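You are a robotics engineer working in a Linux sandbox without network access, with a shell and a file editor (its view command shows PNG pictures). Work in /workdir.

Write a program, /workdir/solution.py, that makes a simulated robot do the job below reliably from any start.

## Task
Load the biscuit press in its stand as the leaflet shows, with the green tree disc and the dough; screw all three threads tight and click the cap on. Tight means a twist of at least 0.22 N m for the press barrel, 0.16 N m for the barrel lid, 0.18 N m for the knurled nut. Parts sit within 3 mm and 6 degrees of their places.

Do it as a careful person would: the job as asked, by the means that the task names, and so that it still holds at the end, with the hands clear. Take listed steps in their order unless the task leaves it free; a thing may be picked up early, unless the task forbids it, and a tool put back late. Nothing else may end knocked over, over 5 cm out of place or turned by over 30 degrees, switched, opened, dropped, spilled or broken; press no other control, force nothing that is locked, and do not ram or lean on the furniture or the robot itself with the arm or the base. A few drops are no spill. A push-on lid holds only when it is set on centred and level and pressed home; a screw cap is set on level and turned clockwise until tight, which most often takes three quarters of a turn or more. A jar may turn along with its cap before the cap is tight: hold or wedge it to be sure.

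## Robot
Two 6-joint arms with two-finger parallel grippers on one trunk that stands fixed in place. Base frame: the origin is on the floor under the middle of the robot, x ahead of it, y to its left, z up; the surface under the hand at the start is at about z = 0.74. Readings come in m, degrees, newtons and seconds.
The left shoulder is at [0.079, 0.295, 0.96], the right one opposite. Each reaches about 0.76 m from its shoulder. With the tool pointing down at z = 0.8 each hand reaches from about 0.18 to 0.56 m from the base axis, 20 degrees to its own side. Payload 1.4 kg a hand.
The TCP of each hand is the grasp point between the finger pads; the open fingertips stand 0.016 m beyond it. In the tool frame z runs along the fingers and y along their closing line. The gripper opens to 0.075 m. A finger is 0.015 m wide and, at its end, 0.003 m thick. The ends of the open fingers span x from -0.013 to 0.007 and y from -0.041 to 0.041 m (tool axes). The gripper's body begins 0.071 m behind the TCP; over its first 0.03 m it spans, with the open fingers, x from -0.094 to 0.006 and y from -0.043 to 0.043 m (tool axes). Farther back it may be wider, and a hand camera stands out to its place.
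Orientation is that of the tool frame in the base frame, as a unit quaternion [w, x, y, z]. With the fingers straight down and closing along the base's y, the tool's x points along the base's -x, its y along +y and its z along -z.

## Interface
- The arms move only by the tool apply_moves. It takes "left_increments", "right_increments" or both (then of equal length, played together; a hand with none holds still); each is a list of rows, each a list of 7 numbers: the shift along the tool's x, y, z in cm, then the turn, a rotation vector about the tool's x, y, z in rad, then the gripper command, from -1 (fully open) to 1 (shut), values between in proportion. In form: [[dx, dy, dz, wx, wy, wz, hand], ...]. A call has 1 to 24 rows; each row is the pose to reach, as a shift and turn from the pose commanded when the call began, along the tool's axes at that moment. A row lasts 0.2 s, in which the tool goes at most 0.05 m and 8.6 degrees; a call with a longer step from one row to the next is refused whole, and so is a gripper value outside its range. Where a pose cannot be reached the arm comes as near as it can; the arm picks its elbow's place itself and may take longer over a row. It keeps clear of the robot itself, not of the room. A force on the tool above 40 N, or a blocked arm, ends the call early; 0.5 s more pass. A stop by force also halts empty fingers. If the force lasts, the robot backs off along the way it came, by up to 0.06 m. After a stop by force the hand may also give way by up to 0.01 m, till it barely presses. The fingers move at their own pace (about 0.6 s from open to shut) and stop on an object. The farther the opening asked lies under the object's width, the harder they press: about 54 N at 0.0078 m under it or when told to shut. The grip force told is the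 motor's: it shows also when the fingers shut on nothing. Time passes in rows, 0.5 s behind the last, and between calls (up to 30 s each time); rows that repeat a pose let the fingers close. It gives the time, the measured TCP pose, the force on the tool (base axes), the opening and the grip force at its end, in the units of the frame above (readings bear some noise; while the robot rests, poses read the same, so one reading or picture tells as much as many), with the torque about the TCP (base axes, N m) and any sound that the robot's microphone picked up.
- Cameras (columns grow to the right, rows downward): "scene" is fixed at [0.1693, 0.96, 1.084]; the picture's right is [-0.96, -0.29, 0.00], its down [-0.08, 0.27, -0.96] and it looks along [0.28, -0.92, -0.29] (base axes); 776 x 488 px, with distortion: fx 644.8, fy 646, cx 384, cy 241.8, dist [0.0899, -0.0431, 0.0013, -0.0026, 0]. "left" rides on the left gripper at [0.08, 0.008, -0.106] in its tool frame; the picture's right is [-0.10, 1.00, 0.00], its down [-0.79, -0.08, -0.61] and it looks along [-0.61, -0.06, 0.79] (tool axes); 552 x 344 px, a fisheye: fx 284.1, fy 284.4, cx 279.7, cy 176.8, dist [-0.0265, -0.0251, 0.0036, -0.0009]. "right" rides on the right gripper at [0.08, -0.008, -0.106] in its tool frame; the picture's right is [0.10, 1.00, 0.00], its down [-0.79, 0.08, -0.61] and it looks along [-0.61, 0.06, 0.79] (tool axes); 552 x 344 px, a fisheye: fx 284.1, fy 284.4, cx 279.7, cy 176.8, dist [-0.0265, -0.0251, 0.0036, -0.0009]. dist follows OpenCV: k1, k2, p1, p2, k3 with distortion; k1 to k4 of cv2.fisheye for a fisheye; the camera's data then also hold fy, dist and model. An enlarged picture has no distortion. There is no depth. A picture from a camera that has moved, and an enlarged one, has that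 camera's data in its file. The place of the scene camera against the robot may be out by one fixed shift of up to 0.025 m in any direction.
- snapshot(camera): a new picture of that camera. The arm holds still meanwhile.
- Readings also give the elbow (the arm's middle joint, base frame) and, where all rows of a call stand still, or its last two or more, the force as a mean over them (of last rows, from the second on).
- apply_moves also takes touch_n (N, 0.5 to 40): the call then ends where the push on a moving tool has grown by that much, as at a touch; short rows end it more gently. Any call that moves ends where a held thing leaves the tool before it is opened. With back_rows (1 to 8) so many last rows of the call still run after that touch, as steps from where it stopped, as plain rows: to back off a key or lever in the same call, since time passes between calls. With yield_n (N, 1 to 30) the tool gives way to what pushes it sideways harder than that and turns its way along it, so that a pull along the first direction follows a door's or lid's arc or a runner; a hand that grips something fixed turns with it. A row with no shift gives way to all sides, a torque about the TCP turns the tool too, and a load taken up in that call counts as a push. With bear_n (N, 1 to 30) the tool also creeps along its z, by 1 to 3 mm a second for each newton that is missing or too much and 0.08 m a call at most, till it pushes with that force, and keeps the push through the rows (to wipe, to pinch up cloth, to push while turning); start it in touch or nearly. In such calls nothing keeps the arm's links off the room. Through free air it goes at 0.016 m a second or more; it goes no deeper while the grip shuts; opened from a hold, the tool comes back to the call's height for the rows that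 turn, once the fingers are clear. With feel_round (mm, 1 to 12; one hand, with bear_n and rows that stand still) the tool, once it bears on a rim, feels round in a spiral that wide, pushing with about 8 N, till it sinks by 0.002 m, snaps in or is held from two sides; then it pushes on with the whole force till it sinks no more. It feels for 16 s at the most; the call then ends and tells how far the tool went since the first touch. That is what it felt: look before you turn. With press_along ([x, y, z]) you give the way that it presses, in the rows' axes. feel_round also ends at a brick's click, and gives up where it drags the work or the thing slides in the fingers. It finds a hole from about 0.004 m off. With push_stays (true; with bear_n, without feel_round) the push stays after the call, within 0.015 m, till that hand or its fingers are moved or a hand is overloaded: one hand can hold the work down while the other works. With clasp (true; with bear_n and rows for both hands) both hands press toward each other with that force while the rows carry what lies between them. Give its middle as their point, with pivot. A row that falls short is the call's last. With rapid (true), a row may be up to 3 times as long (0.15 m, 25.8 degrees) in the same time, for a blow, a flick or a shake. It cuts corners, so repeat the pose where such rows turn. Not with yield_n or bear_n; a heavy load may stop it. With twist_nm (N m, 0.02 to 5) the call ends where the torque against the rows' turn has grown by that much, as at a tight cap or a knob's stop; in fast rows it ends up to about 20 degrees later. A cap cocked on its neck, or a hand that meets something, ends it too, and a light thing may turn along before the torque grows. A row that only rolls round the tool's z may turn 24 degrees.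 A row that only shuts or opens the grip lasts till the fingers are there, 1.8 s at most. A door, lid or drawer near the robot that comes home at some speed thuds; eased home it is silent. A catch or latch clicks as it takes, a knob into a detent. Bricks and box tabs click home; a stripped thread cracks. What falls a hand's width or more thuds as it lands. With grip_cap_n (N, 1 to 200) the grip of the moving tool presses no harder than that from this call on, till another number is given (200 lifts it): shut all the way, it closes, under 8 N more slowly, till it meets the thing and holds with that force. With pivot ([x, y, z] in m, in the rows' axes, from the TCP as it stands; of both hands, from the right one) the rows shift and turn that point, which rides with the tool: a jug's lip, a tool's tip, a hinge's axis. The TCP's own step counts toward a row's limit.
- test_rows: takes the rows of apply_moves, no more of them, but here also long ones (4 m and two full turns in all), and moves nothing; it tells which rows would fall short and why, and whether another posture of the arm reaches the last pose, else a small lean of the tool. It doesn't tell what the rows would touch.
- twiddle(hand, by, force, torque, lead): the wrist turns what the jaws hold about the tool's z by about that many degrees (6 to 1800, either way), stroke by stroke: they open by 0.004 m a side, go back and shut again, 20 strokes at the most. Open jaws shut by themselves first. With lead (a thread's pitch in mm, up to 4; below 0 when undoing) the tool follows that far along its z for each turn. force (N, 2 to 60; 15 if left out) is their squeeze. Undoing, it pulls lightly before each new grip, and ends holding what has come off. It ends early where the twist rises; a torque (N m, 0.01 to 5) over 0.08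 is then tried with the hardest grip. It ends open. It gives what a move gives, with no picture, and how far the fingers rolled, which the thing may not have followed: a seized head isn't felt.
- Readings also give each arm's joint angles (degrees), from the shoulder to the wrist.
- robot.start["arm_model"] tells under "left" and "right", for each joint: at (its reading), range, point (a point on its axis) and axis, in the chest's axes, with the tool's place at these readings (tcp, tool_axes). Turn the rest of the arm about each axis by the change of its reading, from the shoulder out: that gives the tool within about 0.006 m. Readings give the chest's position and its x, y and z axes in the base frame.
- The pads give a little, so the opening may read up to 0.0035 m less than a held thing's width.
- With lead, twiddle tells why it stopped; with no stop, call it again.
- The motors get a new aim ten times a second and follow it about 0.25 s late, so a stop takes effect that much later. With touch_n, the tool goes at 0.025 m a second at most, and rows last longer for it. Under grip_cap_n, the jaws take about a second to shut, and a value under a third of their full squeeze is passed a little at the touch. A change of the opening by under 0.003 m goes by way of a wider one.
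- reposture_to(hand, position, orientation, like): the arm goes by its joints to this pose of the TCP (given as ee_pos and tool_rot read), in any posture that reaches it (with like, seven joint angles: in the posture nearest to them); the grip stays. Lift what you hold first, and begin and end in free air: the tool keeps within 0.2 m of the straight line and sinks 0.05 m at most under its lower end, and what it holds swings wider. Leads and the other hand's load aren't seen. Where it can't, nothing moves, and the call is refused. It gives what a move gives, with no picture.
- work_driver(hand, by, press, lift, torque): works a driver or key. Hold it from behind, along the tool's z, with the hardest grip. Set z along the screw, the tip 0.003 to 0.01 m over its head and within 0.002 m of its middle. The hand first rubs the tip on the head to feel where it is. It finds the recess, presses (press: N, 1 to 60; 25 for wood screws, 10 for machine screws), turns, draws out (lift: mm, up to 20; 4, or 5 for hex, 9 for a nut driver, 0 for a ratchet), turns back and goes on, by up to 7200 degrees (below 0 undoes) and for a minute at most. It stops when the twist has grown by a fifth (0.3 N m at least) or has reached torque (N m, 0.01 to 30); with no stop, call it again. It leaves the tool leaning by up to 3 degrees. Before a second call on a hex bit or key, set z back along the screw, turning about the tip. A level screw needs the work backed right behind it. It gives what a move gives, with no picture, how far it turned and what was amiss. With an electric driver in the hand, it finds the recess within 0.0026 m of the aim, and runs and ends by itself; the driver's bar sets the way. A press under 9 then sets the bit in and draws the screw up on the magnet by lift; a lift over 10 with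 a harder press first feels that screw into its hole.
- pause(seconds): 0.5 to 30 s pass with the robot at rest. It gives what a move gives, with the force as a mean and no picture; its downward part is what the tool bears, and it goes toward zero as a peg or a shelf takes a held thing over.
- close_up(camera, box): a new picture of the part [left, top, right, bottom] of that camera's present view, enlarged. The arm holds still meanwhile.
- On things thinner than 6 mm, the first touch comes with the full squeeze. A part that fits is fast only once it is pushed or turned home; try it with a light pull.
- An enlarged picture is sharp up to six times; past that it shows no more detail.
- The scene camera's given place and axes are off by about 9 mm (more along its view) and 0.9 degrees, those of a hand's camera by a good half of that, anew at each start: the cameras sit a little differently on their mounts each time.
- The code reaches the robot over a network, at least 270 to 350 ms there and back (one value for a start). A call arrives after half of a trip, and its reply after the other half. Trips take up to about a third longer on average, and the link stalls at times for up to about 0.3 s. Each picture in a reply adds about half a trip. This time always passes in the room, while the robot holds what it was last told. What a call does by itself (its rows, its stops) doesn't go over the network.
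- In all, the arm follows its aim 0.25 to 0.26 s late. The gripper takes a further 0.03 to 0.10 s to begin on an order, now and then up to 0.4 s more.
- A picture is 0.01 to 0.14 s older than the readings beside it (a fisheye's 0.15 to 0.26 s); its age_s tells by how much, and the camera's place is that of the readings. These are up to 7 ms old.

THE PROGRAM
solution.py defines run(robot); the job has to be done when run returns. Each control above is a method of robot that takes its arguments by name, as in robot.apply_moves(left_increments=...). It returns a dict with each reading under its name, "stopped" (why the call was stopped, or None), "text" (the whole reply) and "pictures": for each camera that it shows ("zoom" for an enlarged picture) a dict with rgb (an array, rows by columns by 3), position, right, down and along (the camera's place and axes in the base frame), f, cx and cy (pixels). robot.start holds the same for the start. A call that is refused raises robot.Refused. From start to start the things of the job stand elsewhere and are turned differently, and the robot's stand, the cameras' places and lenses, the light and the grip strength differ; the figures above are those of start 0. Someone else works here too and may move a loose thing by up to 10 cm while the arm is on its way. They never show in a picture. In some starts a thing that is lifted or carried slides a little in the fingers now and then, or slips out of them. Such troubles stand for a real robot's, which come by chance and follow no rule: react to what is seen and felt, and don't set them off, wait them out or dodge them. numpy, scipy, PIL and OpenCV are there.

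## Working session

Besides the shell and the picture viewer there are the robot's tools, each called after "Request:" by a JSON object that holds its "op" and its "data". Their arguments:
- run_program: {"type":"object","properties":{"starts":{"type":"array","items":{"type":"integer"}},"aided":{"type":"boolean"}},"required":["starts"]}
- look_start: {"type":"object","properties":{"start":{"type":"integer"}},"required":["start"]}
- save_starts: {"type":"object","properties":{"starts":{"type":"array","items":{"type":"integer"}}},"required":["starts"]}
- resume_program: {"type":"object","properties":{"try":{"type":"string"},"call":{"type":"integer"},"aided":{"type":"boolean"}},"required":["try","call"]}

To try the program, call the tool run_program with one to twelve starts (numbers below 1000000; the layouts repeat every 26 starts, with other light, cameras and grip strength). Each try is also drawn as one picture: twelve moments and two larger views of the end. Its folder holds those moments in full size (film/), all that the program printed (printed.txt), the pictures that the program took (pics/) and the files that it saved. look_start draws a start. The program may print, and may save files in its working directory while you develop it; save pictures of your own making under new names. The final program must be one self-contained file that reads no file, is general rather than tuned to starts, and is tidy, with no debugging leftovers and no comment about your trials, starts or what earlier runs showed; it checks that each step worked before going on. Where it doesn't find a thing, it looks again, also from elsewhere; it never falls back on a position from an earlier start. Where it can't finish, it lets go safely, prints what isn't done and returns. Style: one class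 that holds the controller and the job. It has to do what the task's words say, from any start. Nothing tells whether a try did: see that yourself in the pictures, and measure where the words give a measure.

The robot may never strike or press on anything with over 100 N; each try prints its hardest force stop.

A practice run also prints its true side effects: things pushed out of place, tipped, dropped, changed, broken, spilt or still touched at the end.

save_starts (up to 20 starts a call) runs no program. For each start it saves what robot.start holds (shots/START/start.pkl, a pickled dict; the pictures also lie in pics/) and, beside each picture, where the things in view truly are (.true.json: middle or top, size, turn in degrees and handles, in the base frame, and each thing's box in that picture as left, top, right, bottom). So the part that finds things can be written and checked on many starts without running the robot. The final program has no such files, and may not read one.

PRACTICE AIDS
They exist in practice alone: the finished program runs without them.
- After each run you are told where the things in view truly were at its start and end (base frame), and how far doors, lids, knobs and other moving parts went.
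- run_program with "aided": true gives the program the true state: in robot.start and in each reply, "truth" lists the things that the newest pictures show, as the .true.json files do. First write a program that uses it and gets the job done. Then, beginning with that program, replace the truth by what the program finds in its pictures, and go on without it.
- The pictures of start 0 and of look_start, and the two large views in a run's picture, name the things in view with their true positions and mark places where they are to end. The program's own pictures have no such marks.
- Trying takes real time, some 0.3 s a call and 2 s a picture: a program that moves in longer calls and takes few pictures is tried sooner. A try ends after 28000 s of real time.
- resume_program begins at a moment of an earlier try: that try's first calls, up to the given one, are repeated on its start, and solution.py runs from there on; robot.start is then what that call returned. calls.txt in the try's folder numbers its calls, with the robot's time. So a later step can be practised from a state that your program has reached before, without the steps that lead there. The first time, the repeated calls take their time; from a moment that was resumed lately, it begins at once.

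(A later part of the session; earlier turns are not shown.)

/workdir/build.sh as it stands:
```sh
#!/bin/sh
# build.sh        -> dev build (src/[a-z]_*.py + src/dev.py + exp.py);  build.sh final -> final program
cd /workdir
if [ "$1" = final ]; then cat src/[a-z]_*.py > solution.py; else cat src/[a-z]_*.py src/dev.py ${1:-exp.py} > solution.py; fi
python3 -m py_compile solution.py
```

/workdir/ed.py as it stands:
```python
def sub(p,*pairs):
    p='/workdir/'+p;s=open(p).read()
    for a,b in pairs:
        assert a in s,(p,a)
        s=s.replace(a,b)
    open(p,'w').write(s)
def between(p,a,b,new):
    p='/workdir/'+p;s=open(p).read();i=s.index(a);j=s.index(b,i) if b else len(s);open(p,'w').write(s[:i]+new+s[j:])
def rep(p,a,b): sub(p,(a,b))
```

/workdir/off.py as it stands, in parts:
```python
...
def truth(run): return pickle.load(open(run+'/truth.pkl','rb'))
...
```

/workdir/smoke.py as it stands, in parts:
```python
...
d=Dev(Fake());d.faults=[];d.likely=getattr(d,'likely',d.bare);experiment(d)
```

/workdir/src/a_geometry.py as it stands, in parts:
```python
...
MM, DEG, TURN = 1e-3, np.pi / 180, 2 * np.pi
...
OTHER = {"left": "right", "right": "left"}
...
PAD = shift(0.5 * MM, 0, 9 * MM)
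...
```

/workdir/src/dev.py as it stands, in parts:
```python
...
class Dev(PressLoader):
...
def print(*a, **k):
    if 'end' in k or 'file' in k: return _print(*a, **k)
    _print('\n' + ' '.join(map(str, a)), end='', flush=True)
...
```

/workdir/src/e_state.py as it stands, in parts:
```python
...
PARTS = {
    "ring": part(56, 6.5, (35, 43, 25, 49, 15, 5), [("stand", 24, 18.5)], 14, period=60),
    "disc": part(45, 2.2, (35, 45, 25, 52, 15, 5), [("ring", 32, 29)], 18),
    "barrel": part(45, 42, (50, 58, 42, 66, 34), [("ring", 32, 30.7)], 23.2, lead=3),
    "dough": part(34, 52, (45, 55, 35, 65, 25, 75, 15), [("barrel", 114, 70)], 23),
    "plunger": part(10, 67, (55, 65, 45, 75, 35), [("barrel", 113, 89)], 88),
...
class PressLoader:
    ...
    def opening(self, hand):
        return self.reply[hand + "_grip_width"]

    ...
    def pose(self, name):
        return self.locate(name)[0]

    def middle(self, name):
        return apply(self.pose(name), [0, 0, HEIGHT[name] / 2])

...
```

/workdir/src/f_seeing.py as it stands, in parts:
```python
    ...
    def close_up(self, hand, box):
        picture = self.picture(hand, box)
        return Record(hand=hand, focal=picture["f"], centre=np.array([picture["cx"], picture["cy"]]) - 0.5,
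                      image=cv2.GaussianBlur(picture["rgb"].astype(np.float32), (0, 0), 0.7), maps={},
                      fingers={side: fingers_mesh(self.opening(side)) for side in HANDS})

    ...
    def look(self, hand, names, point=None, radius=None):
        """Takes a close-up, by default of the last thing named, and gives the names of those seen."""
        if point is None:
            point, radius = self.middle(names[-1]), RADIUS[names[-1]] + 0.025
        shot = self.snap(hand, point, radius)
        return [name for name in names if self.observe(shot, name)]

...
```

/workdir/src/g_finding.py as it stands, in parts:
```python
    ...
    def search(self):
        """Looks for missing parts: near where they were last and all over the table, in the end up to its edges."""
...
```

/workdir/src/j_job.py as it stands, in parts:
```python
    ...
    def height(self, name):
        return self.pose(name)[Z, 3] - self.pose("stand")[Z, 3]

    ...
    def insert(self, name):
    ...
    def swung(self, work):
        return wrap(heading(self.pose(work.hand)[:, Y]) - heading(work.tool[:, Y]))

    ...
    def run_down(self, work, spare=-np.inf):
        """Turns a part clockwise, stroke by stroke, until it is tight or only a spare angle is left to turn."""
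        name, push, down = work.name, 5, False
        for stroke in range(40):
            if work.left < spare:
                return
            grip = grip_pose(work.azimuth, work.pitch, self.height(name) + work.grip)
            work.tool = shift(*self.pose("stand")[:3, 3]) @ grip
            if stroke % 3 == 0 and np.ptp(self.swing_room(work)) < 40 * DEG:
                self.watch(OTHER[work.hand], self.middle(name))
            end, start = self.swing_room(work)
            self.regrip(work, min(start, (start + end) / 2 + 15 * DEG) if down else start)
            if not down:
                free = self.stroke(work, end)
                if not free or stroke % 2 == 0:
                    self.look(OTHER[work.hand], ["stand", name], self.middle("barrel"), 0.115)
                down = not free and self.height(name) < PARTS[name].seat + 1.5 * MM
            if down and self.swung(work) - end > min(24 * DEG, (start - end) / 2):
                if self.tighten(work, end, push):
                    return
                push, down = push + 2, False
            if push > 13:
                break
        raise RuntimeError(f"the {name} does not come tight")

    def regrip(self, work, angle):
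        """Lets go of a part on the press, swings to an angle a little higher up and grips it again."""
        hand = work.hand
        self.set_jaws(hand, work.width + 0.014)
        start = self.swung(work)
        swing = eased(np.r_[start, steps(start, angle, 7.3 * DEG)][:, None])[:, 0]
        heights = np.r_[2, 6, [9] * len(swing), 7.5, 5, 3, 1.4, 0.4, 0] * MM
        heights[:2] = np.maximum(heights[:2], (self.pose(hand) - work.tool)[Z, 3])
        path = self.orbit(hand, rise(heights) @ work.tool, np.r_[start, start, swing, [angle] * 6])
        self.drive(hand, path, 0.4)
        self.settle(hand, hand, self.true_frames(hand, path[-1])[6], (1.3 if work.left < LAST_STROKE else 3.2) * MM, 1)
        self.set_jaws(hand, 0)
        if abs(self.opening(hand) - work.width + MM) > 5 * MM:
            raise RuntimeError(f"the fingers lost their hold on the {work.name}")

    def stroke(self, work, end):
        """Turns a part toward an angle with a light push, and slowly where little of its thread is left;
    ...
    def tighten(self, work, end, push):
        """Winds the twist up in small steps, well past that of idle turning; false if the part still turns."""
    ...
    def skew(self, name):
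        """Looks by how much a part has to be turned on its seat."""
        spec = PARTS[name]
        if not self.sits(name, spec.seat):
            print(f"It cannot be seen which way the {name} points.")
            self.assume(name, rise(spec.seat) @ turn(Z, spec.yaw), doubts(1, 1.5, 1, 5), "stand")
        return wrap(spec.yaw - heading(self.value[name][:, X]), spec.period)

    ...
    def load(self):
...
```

View /workdir/v/a.png

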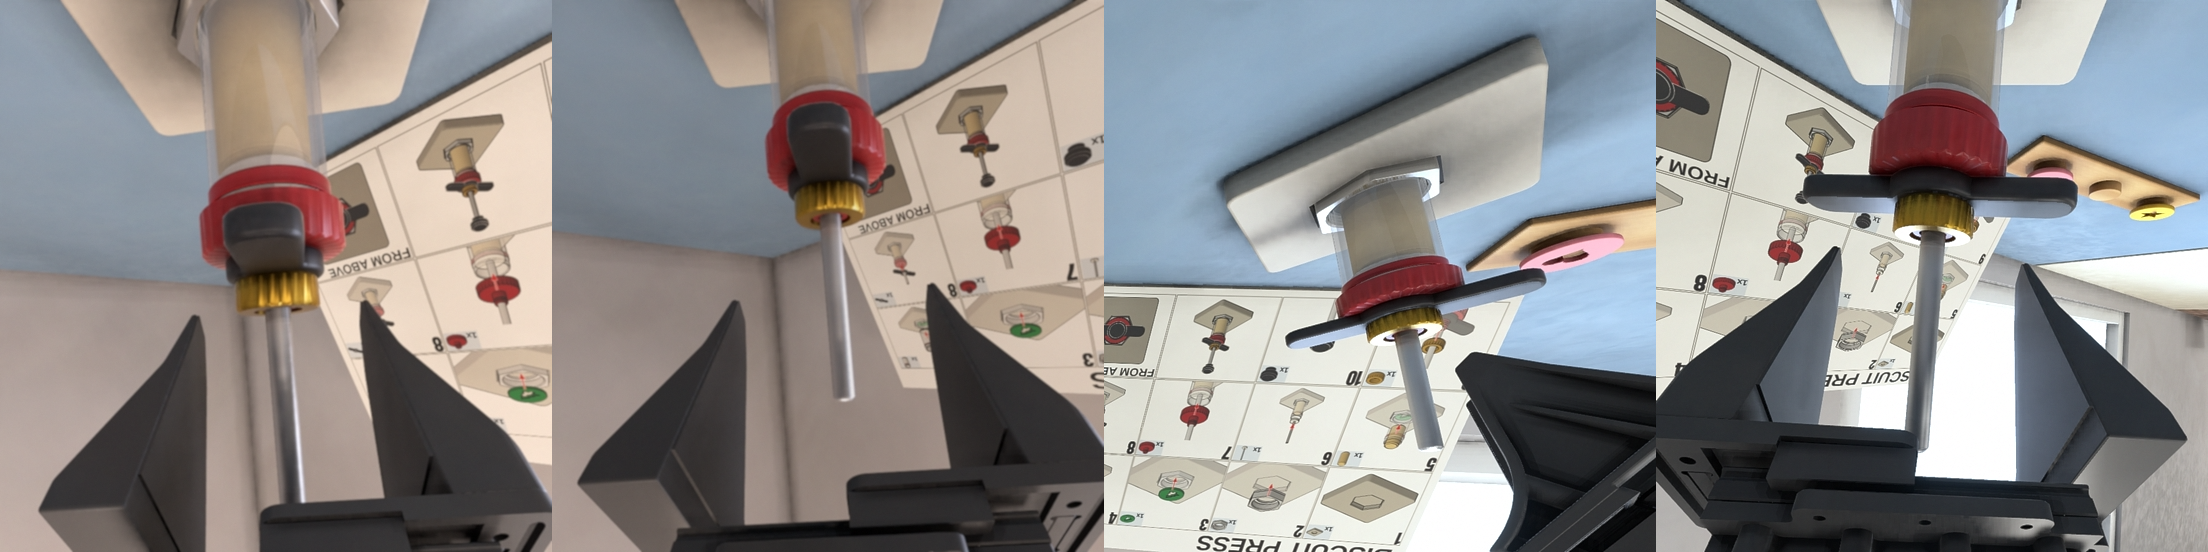

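```bash
cd /workdir && cat > solution.py <<'E'
def run(robot):
    print(robot.start["text"])
    for h in ("left","right"):
        robot.close_up(camera=h, box=[170,40,390,260])
E
```

```text
(no output)
```

Request:
{"op": "resume_program", "data": {"try": "055_start311", "call": 624}}

```text
start 311: the program ran to its end; ended at 1399 s after 2 calls; force stops 0; side effects: bp bar is still touched; picture: runs/056_start311/film.png
truly, at the start (base frame, m): filling stand middle [0.543, 0.035, 0.752], turned -133.0 degrees; disc ring middle [0.375, 0.113, 0.749], turned -58.0 degrees; tree disc middle [0.598, 0.315, 0.76], turned -73.0 degrees; chilled dough roll middle [0.386, 0.261, 0.772], turned -76.0 degrees; press plunger middle [0.29, -0.238, 0.807], turned -110.0 degrees; finger bar middle [0.548, -0.229, 0.744], turned 16.0 degrees; press barrel middle [0.3, 0.239, 0.785], turned 60.0 degrees; barrel lid middle [0.332, -0.041, 0.757], turned -116.0 degrees; knurled nut middle [0.507, -0.311, 0.746], turned -149.0 degrees; push cap middle [0.381, -0.125, 0.753], turned 96.0 degrees; dough coaster middle [0.35, 0.425, 0.743], turned -90.0 degrees; heart disc middle [0.621, 0.241, 0.76], turned -73.0 degrees; disc rest middle [0.598, 0.315, 0.749], turned -73.0 degrees; star disc middle [0.575, 0.39, 0.76], turned -73.0 degrees; biscuit press leaflet middle [0.786, 0.087, 0.873], turned -93.0 degrees
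truly, at the end (base frame, m): filling stand middle [0.543, 0.036, 0.752], turned -133.0 degrees; disc ring middle [0.543, 0.036, 0.763], turned -76.0 degrees; tree disc middle [0.543, 0.035, 0.76], turned -76.0 degrees; chilled dough roll middle [0.541, 0.036, 0.795], turned -102.0 degrees; press plunger middle [0.543, 0.036, 0.895], turned -64.0 degrees; finger bar middle [0.542, 0.035, 0.863], turned -41.0 degrees; press barrel middle [0.543, 0.036, 0.808], turned -168.0 degrees; barrel lid middle [0.543, 0.036, 0.861], turned 82.0 degrees; knurled nut middle [0.543, 0.036, 0.873], turned -68.0 degrees; push cap middle [0.381, -0.125, 0.753], turned 96.0 degrees; biscuit press leaflet middle [0.786, 0.087, 0.873], turned -93.0 degrees; heart disc middle [0.621, 0.241, 0.76], turned -73.0 degrees; disc rest middle [0.598, 0.315, 0.749], turned -73.0 degrees; dough coaster middle [0.35, 0.425, 0.743], turned -90.0 degrees; star disc middle [0.575, 0.39, 0.76], turned -73.0 degrees
time: 1398.0
left_ee_pos: [0.3885, 0.1671, 0.9913]
left_tool_rot: [0.434, 0.371, 0.807, -0.15]
left_force: [-1.1, -0.4, 1.1]
left_mean force: [-0.6, 0.06, 0.46]
left_ft_torque: [0.01, 0.03, 0.05]
left_grip_width: 0.0747
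left_grip_force: 0.2
left_joint angles: [13.7, -16.0, 0.0, 129.7, 15.6, 65.9, -24.1]
left_elbow: [0.0086, 0.3135, 1.2135]
right_ee_pos: [0.5382, 0.0329, 0.8874]
right_tool_rot: [-0.287, 0.644, -0.641, -0.304]
right_force: [1.4, 0.7, -0.7]
right_mean force: [2.39, 0.59, 0.38]
right_ft_torque: [0.02, 0.09, 0.04]
right_grip_width: 0.0362
right_grip_force: 49.8
right_joint angles: [26.0, 61.8, 0.0, 39.5, 53.1, 46.2, -53.7]
right_elbow: [0.2876, -0.1907, 1.0854]
right joints allow a turn about the tool's z of: [20.0, -60.0]
chest position: [-0.0001, -0.0001, 0.9599]
chest axes: [[1.0, 0.0, 0.0], [0.0, 1.0, 0.0], [0.0, 0.0, 1.0]]
```

```bash
cd /workdir && ./build.sh final && python3 - <<'E'
import re,glob,collections,numpy as np
W=collections.defaultdict(collections.Counter); last=[]
for f in sorted(glob.glob('runs/04[6-9]*/log.txt')+glob.glob('runs/05[124]*/log.txt')):
    n=None; rec=None
    for l in open(f):
        if l.startswith('== checkpoint'): n=l.split()[2]
        m=re.search(r'turn (-?\d+) dz (\S+) twist (\S+) w (\S+) top (\S+) pad \[(.*?)\]',l)
        if m and n in ('barrel_held','lid_held','nut_held') and int(m[1])>8:
            W[n][round(float(m[4])*2)/2]+=1
            if n=='nut_held':
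                rec=(f[5:17],float(m[4]),float(m[6].split()[2]))
                if float(m[4])>31.6: print(f[5:17],l.strip()[:100])
    if rec and f[5:8]>='052': last.append(rec)
for n in W: print(n,sorted(W[n].items()))
print(sorted((z,w) for r,w,z in last))
E
```

```text
barrel_held [(43.5, 3), (44.0, 250), (44.5, 396), (45.0, 26)]
lid_held [(16.5, 39), (17.0, 16), (53.0, 63), (53.5, 272), (54.0, 275), (54.5, 11)]
nut_held [(29.5, 13), (30.0, 242), (30.5, 309), (31.0, 139)]
[(137.6, 30.6), (137.7, 29.8), (138.4, 30.4), (138.9, 30.0), (139.2, 30.7), (139.4, 30.6), (139.8, 30.0), (140.2, 29.9), (140.2, 30.5), (140.4, 30.1), (140.5, 30.4), (140.5, 30.6), (140.6, 29.8), (140.6, 30.4), (140.7, 29.9), (140.7, 30.9), (140.8, 30.6), (141.0, 30.1), (141.0, 30.3), (141.0, 30.8), (141.0, 30.9), (142.5, 30.6), (143.9, 30.6)]
```

```bash
cd /workdir && export OMP_NUM_THREADS=1 OPENBLAS_NUM_THREADS=1; cat > p.py <<'E'
from ed import *
rep('src/j_job.py','''        name, push, down = work.name, 5, False
''','''        name, push, down, misses = work.name, 5, False, 0
''')
rep('src/j_job.py','''            self.regrip(work, min(start, (start + end) / 2 + 15 * DEG) if down else start)
            if not down:
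                free = self.stroke(work, end)
                if not free or stroke % 2 == 0:
                    self.look(OTHER[work.hand], ["stand", name], self.middle("barrel"), 0.115)
                down = not free and self.height(name) < PARTS[name].seat + 1.5 * MM
            if down and self.swung(work) - end > min(24 * DEG, (start - end) / 2):
                if self.tighten(work, end, push):
                    return
                push, down = push + 2, False
            if push > 13:
''','''            held = self.regrip(work, min(start, (start + end) / 2 + 15 * DEG) if down or misses % 2 else start)
            misses += not held
            if not (held and down):
                free = held and self.stroke(work, end)
                if not free or stroke % 2 == 0:
                    self.look(OTHER[work.hand], ["stand", name], self.middle("barrel"), 0.115)
                down = held and not free and self.height(name) < PARTS[name].seat + 1.5 * MM
            if down and self.swung(work) - end > min(24 * DEG, (start - end) / 2):
                if self.tighten(work, end, push):
                    return
                push, down = push + 2, False
            if push > 13 or misses > 5:
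''')
rep('src/j_job.py','''        """Lets go of a part on the press, swings to an angle a little higher up and grips it again."""
''','''        """Lets go of a part on the press, swings to an angle a little higher up and grips it again. False if
        the fingers catch the wider part under it or the narrower one above; the next grip makes up for that."""
''')
rep('src/j_job.py','''        if abs(self.opening(hand) - work.width + MM) > 5 * MM:
            raise RuntimeError(f"the fingers lost their hold on the {work.name}")
''','''        excess = self.opening(hand) - work.width
        held = -5 * MM < excess < MM
        work.grip += 0 if held else np.copysign(1.2 * MM, excess)
        return held
''')
E
python3 p.py; cat src/b_shapes.py; sed -n '1,/^def fit_edges/p' src/c_edges.py
```

```text
# ----------------------------------------------------------------------- shapes, all given in mm

AROUND = np.arange(48) * TURN / 48


def circle(radius, z):
    return np.c_[radius * np.cos(AROUND), radius * np.sin(AROUND), np.full(len(AROUND), z)]


def hexagon(apothem, z):
    return circle(apothem / np.cos(AROUND % (np.pi / 3) - np.pi / 6), z)


def mirrored(quarter, z):
    half = np.r_[quarter, quarter[::-1] * [-1, 1]]
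    return np.c_[np.r_[half, -half], np.full(2 * len(half), z)]


def arc(x, y, radius, first, last, count):
    angles = np.linspace(first, last, count)
    return np.c_[x + radius * np.cos(angles), y + radius * np.sin(angles)]


def oblong(half_x, half_y, corner, z):
    return mirrored(arc(half_x - corner, half_y - corner, corner, 0, np.pi / 2, 12), z)


def bar_outline(inset, z):
    end = arc(46, 1.9, 9 - inset, 0, np.pi / 2, 6)
    return mirrored(np.r_[end, arc(0, 0, 18.9 - inset, np.arcsin((10.9 - inset) / (18.9 - inset)), 1.48, 6)], z)


def loft(rings, creases=(), opaque=True):
    """A mesh through the rings. Its edges show as outlines, at sharp corners and at the creases."""
    points = np.array(rings) * MM
    count, size = points.shape[:2]
    points = points.reshape(-1, 3)
    here = np.arange(count * size).reshape(count, size)
    ahead = np.roll(here, -1, 1)
    normals = np.cross(points[ahead[1:]] - points[here[:-1]], points[here[1:]] - points[ahead[:-1]])
    normals /= norm(normals, axis=2, keepdims=True) + 1e-15
    level = np.abs(normals[..., Z]).min(1) > 0.9999
    normals[level] = np.sign(normals[level].sum(1, keepdims=True)) * [0, 0, 1]
    one = np.r_[normals[:-1], np.roll(normals, 1, 1)].reshape(-1, 3)
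    other = np.r_[normals[1:], normals].reshape(-1, 3)
    sharp = (one * other).sum(1) < 0.6
    sharp[:(count - 2) * size] = np.repeat(np.isin(np.arange(1, count - 1), creases), size)
    edges = np.c_[np.r_[here[1:-1], here[:-1]].ravel(), np.r_[ahead[1:-1], here[1:]].ravel()]
    faces = np.c_[np.r_[here[:-1], here[:-1]].ravel(), np.r_[ahead[:-1], ahead[1:]].ravel(),
                  np.r_[ahead[1:], here[1:]].ravel()]
    return Record(edges=points[edges], one=one, other=other, sharp=sharp, faces=points[faces if opaque else faces[:0]],
                  tint=[])


def lathe(profile, creases=(), opaque=True):
    return loft([circle(radius, z) for radius, z in profile], creases, opaque)


def puck(radius, height, bevel):
    return lathe([(0, 0), (radius - bevel, 0), (radius, bevel), (radius, height - bevel), (radius - bevel, height),
                  (0, height)])


def tapered_box(sections):
    """A mesh through rectangles, each given as (x0, x1, y0, y1, z)."""
    rings = [np.array([[x1, y0, z], [x1, y1, z], [x0, y1, z], [x0, y0, z]]) for x0, x1, y0, y1, z in sections]
    return loft([np.tile(rings[0].mean(0), (4, 1)), *rings, np.tile(rings[-1].mean(0), (4, 1))])


def joined(*meshes):
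    return Record(**{key: np.concatenate([vars(mesh)[key] for mesh in meshes]) for key in vars(meshes[0])})


def tinted(mesh, tint, credit):
    """A mesh whose faces have a colour: these weighted sums of its red, green and blue are positive. Where
    the colour shows, a fit's score is multiplied by the credit."""
    return Record(**{**vars(mesh), "tint": tint, "credit": credit})


def fingers_mesh(opening):
    half = opening / MM / 2
    return joined(*(tapered_box([(back, FINGER_FRONT, *sorted([side * (half + inner), side * (half + outer)]), z)
                                 for z, back, inner, outer in FINGER]) for side in (-1, 1)))


PALM = tapered_box([(-94, 6, -43, 43, -100), (-94, 6, -70, 70, -58)])
DISC = puck(22.5, 5, 0.6)
BAND = lathe([(22.1, 70.4), (22.85, 70.4), (22.85, 77.1), (22.1, 77.1)], creases=(1, 2))
TUBE = lathe([(20, 0), (22.4, 0), (22.1, 90), (20.9, 90), (20.9, 80)], creases=(2, 3), opaque=False)
MESHES = {
    "stand": loft([circle(0, 0), oblong(64.7, 64.7, 4.9, 0), oblong(68, 68, 8.2, 3.3), oblong(68, 68, 8.2, 22.1),
                   oblong(67.4, 67.4, 7.6, 23.4), oblong(66.1, 66.1, 6.3, 24), circle(45, 24), hexagon(30.05, 24),
                   hexagon(28.67, 22.2), hexagon(28.67, 14), circle(0, 14)], creases=(7, 8, 9)),
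    "ring": loft([circle(19, 3.6), circle(19, 0), hexagon(27.5, 0), hexagon(27.85, 1), hexagon(27.85, 18),
                  circle(24.7, 18), circle(23.4, 16.9), circle(23.4, 3.6), circle(19, 3.6), circle(19, 0)],
                 creases=(4, 5, 6, 8)),
    "disc": tinted(DISC, [(-1.15, 1, 0), (0, 1, -1)], 1),
    "heart": tinted(DISC, [(1, -1, 0)], 1),
    "star": tinted(DISC, [(1, -0.9, 0)], 1),
    "barrel": tinted(joined(BAND, TUBE), [(1, -1.6, 0)], 1.35),
    "dough": puck(18, 65, 2.7),
    "plunger": lathe([(0, 0), (18.4, 0), (19.4, 1), (19.4, 8), (18.9, 8.5), (4.95, 8.5), (4.95, 133), (3.6, 135),
                      (0, 135)]),
    "lid": lathe([(0, 0), (27.35, 0), (27.35, 12.8), (26.4, 14.7), (8.8, 14.7), (8.8, 34), (7.8, 35), (5.4, 35),
                  (5.4, 15), (0, 15)], creases=(7,)),
    "bar": loft([circle(9.5, 9), circle(9.5, 0), bar_outline(1, 0), bar_outline(0, 1.5), bar_outline(0, 7.5),
                 bar_outline(1, 9), circle(9.5, 9), circle(9.5, 0)], creases=(6,)),
    "nut": lathe([(9.4, 12), (9.4, 0), (15.3, 0), (16.2, 1), (16.2, 11), (15.3, 12), (9.4, 12), (9.4, 0)],
                 creases=(5, 6)),
    "cap": lathe([(0, 0), (11.9, 0), (11.9, 11.9), (17.8, 11.9), (18.9, 14.2), (18.9, 22), (15, 26), (0, 26)]),
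    "coaster": puck(44, 6, 1),
}
SOLIDS = {
    "stand": [block(68, 68, 0, 24, 8)], "ring": [post(29, 0, 18)],
    "disc": [post(22.5, 0, 5)], "heart": [post(22.5, 0, 5)], "star": [post(22.5, 0, 5)],
    "barrel": [post(22.8, 0, 90)], "dough": [post(18, 0, 65)], "plunger": [post(19.4, 0, 9), post(5, 0, 135)],
    "lid": [post(27.4, 0, 15), post(8.8, 0, 35)], "bar": [post(19, 0, 9), block(55, 11, 0, 9, 9)],
    "nut": [post(16.2, 0, 12)], "cap": [post(12, 0, 12), post(19, 12, 26)], "coaster": [post(44, 0, 6)],
    "disc rest": [block(115, 32, 0, 18)], "leaflet": [block(215, 193 - 48 * k, 0, 66 * k + 50) for k in range(4)],
    "left wall": [block(100, 1500, 0, 1000)], "right wall": [block(100, 1500, 0, 1000)],
}
ROBOT_BODY = [(np.eye(4), block(155, 435, 780, 885)), (np.eye(4), post(80, 0, 1600)),
              *((shift(*shoulder(hand)), post(70, -100, 50)) for hand in HANDS)]
HEIGHT = {name: max(solid[3] for solid in solids) for name, solids in SOLIDS.items()}
RADIUS = {name: norm(mesh.edges - [0, 0, HEIGHT[name] / 2], axis=2).max() for name, mesh in MESHES.items()}


# ----------------------------------------------------------------------- fitting meshes to edges

def project(points, shot):
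    return points[..., :2] / points[..., 2:] * shot.focal + shot.centre


def fisheye(points, lens):
    off_axis = norm(points[..., :2], axis=-1, keepdims=True) + 1e-9
    angle = np.arctan2(off_axis, points[..., 2:])
    bent = angle * np.polyval([*lens["dist"][::-1], 1], np.minimum(angle, 1.3) ** 2)
    return points[..., :2] / off_axis * bent * [lens["f"], lens["fy"]] + [lens["cx"], lens["cy"]]


def shadow_cones(mesh, pose):
    """For each face turned to the camera, the planes round the space that it hides."""
    corners = apply(pose, mesh.faces)
    planes = np.cross(corners[:, [1, 2, 0]], corners[:, [2, 0, 1]])
    volume = (planes[:, 0] * corners[:, 0]).sum(1)
    facing = volume < -1e-14
    return (planes[facing] / volume[facing, None, None]).transpose(1, 0, 2).astype(np.float32)


def hidden(points, cones):
    a, b, c = cones @ points.T.astype(np.float32)
    return ((a >= 0) & (b >= 0) & (c >= 0) & (a + b + c > 1 + 0.7 * MM / points[:, Z])).any(0)


def outline(mesh, pose, shot, blockers=None, count=260):
    """Points along the edges of a mesh that show in a shot, with their pixels and outward normals."""
    to_eye = inv(pose)[:3, 3] - mesh.edges[:, 0]
    one, other = (to_eye * mesh.one).sum(1) > 0, (to_eye * mesh.other).sum(1) > 0
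    shown = np.flatnonzero((one != other) | (one & mesh.sharp))
    ends = apply(pose, mesh.edges[shown])
    ends[..., Z] = np.maximum(ends[..., Z], 0.02)
    along = np.diff(project(ends, shot), axis=1)[:, 0]
    length = norm(along, axis=1) + 1e-9
    total = np.cumsum(length)
    marks = np.arange(0.5, total[-1], max(2, total[-1] / count))
    k = np.searchsorted(total, marks)
    share = ((total[k] - marks) / length[k])[:, None]
    points = ends[k, 0] * share + ends[k, 1] * (1 - share)
    pixels = project(points, shot)
    normals = along[k, ::-1] * [1, -1] / length[k, None]
    outward = project(points + 1e-4 * (mesh.one + mesh.other)[shown[k]] @ pose[:3, :3].T, shot) - pixels
    normals[(outward * normals).sum(1) < 0] *= -1
    aside = np.c_[normals, np.zeros(len(k))] * points[:, 2:] / shot.focal
    seen = ((pixels > 4) & (pixels < np.array(shot.image.shape[1::-1]) - 5)).all(1)
    seen[seen] = ~hidden((points + 0.4 * aside)[seen], shadow_cones(mesh, pose))
    for offset in (-3, 3) if blockers is not None else ():
        seen[seen] = ~hidden((points + offset * aside)[seen], blockers)
    return Record(points=apply(inv(pose), points[seen]), pixels=pixels[seen], normals=normals[seen])


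def edge_peaks(image, line, reach):
    """Offsets and strengths of the four best edges across each point of an outline."""
    pitch = 0.5 if reach < 8 else 1
    offsets = np.arange(-reach - 1, reach + 1.01, pitch)
    profile = 0
    for slide in (-1.5, 0, 1.5):
        start = line.pixels + slide * line.normals[:, ::-1] * [1, -1]
        pixels = (start[:, None] + offsets[:, None] * line.normals[:, None]).astype(np.float32)
        profile += cv2.remap(image, pixels, None, cv2.INTER_CUBIC, borderMode=cv2.BORDER_REPLICATE) / 3
    slope = norm(profile[:, 2:] - profile[:, :-2], axis=2) / (2 * pitch)
    before, middle, after = slope[:, :-2], slope[:, 1:-1], slope[:, 2:]
    strength = np.where((middle >= before) & (middle > after), middle, 0)
    place = offsets[2:-2] + pitch / 2 * (before - after) / np.minimum(before - 2 * middle + after, -1e-6)
    best = np.argsort(-strength, 1)[:, :4]
    return np.take_along_axis(place, best, 1), np.take_along_axis(strength, best, 1)


def edge_maps(shot, cell):
    """Coarse maps of how well an edge runs in each of eight directions."""
    if cell not in shot.maps:
        smooth = cv2.GaussianBlur(shot.image, (0, 0), 1)
        dx, dy = cv2.Sobel(smooth, -1, 1, 0) / 8, cv2.Sobel(smooth, -1, 0, 1) / 8
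        xx, yy, xy = (dx * dx).sum(2), (dy * dy).sum(2), (dx * dy).sum(2)
        power = xx + yy + 1e-6
        shot.maps[cell] = []
        for angle in np.arange(8, dtype=np.float32) * np.pi / 4:
            match = np.clip(((xx - yy) * np.cos(angle) + 2 * xy * np.sin(angle)) / power, 0, 1)
            score = cv2.dilate(match * match * match * power / (power + 36), np.ones((2 * cell + 1,) * 2))
            shot.maps[cell].append(cv2.GaussianBlur(score, (0, 0), 0.7 * cell)[::cell, ::cell].copy())
    return shot.maps[cell]


def best_swing(line, shot, reach):
    """The turn about the camera, up to so many pixels, that lays an outline best on the edges, and
    how well it lies then."""
    cell = 4
    cells = int(reach / cell) + 1
    size = 2 * cells + 1
    votes = np.zeros((size, size), np.float32)
    direction = np.round(heading(line.normals) / (np.pi / 8)).astype(int) % 8
    for k, score in enumerate(edge_maps(shot, cell)):
        score = np.pad(score, cells + 1)
        for x, y in np.round(line.pixels[direction == k] / cell).astype(int) + 1:
            votes += score[y:y + size, x:x + size]
    slide = (np.array(np.unravel_index(votes.argmax(), votes.shape))[::-1] - cells) * cell
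    a, b = (np.append(line.pixels.mean(0) + offset - shot.centre, shot.focal) for offset in (0, slide))
    return as_pose([0, 0, 0, *np.cross(a, b) / norm(a) / norm(b)]), votes.max() / (len(direction) + 10)


def fit_edges(mesh, expected, spread, shot, blockers=None):
```

```bash
cd /workdir && export OMP_NUM_THREADS=1 OPENBLAS_NUM_THREADS=1; cat > e9.py <<'E'

def experiment(d):
    n = int(os.getcwd().split('start')[-1]) if 'start' in os.getcwd() else 1; rng = np.random.default_rng(n); spec = PARTS['bar']; yaw = spec.yaw; insert, skew, run_down, regrip = d.insert, d.skew, d.run_down, d.regrip
    def inserted(_, name):
        if name == 'bar' and n % 3 == 0: spec.yaw = yaw + rng.choice([-1, 1]) * rng.uniform(8, 30) * DEG; print('XX off by', round((spec.yaw - yaw) / DEG))
        try: insert(name)
        finally: spec.yaw = yaw
    def skewed(_, name):
        a = skew(name); print('XX skew %.1f' % (a / DEG), [d.robot.truth[k]['yaw'] for k in ('stand', 'barrel', 'lid', 'bar', 'nut') if k in d.robot.truth]); return a
    def ran(_, work, *a):
        if work.name == 'nut' and not a and n % 3: work.grip += (-8 if n % 3 == 1 else 8) * MM; print('XX grip wrong', n % 3)
        run_down(work, *a)
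    def regripped(_, work, a):
        ok = regrip(work, a)
        if not ok: print('XX regrip missed', work.name, d.opening(work.hand), 'pad %.1f' % ((d.pose(work.hand) @ PAD)[2, 3] * 1e3 - 740))
        return ok
    Dev.insert, Dev.skew, Dev.run_down, Dev.regrip = inserted, skewed, ran, regripped; d.load()
E
./build.sh e9.py; python3 smoke.py 049_start220 nut 4 | tail -2; grep -n "experiment\|load()" smoke.py
```

```text
>> cap foot [  0.   0. 211.] lean 0.0 yaw 0.0 stand [524.4  45.3] 35.2 TRUE [-121. -199.    0.] -76.0 0 [0.527, 0.047] 35.0
Not done: the bar is clamped askew.1:"""smoke.py RUN TAG [n]: runs the dev build's experiment on a fake kinematic robot that sees all as expected"""
31:d=Dev(Fake());d.faults=[];d.likely=getattr(d,'likely',d.bare);experiment(d)
```

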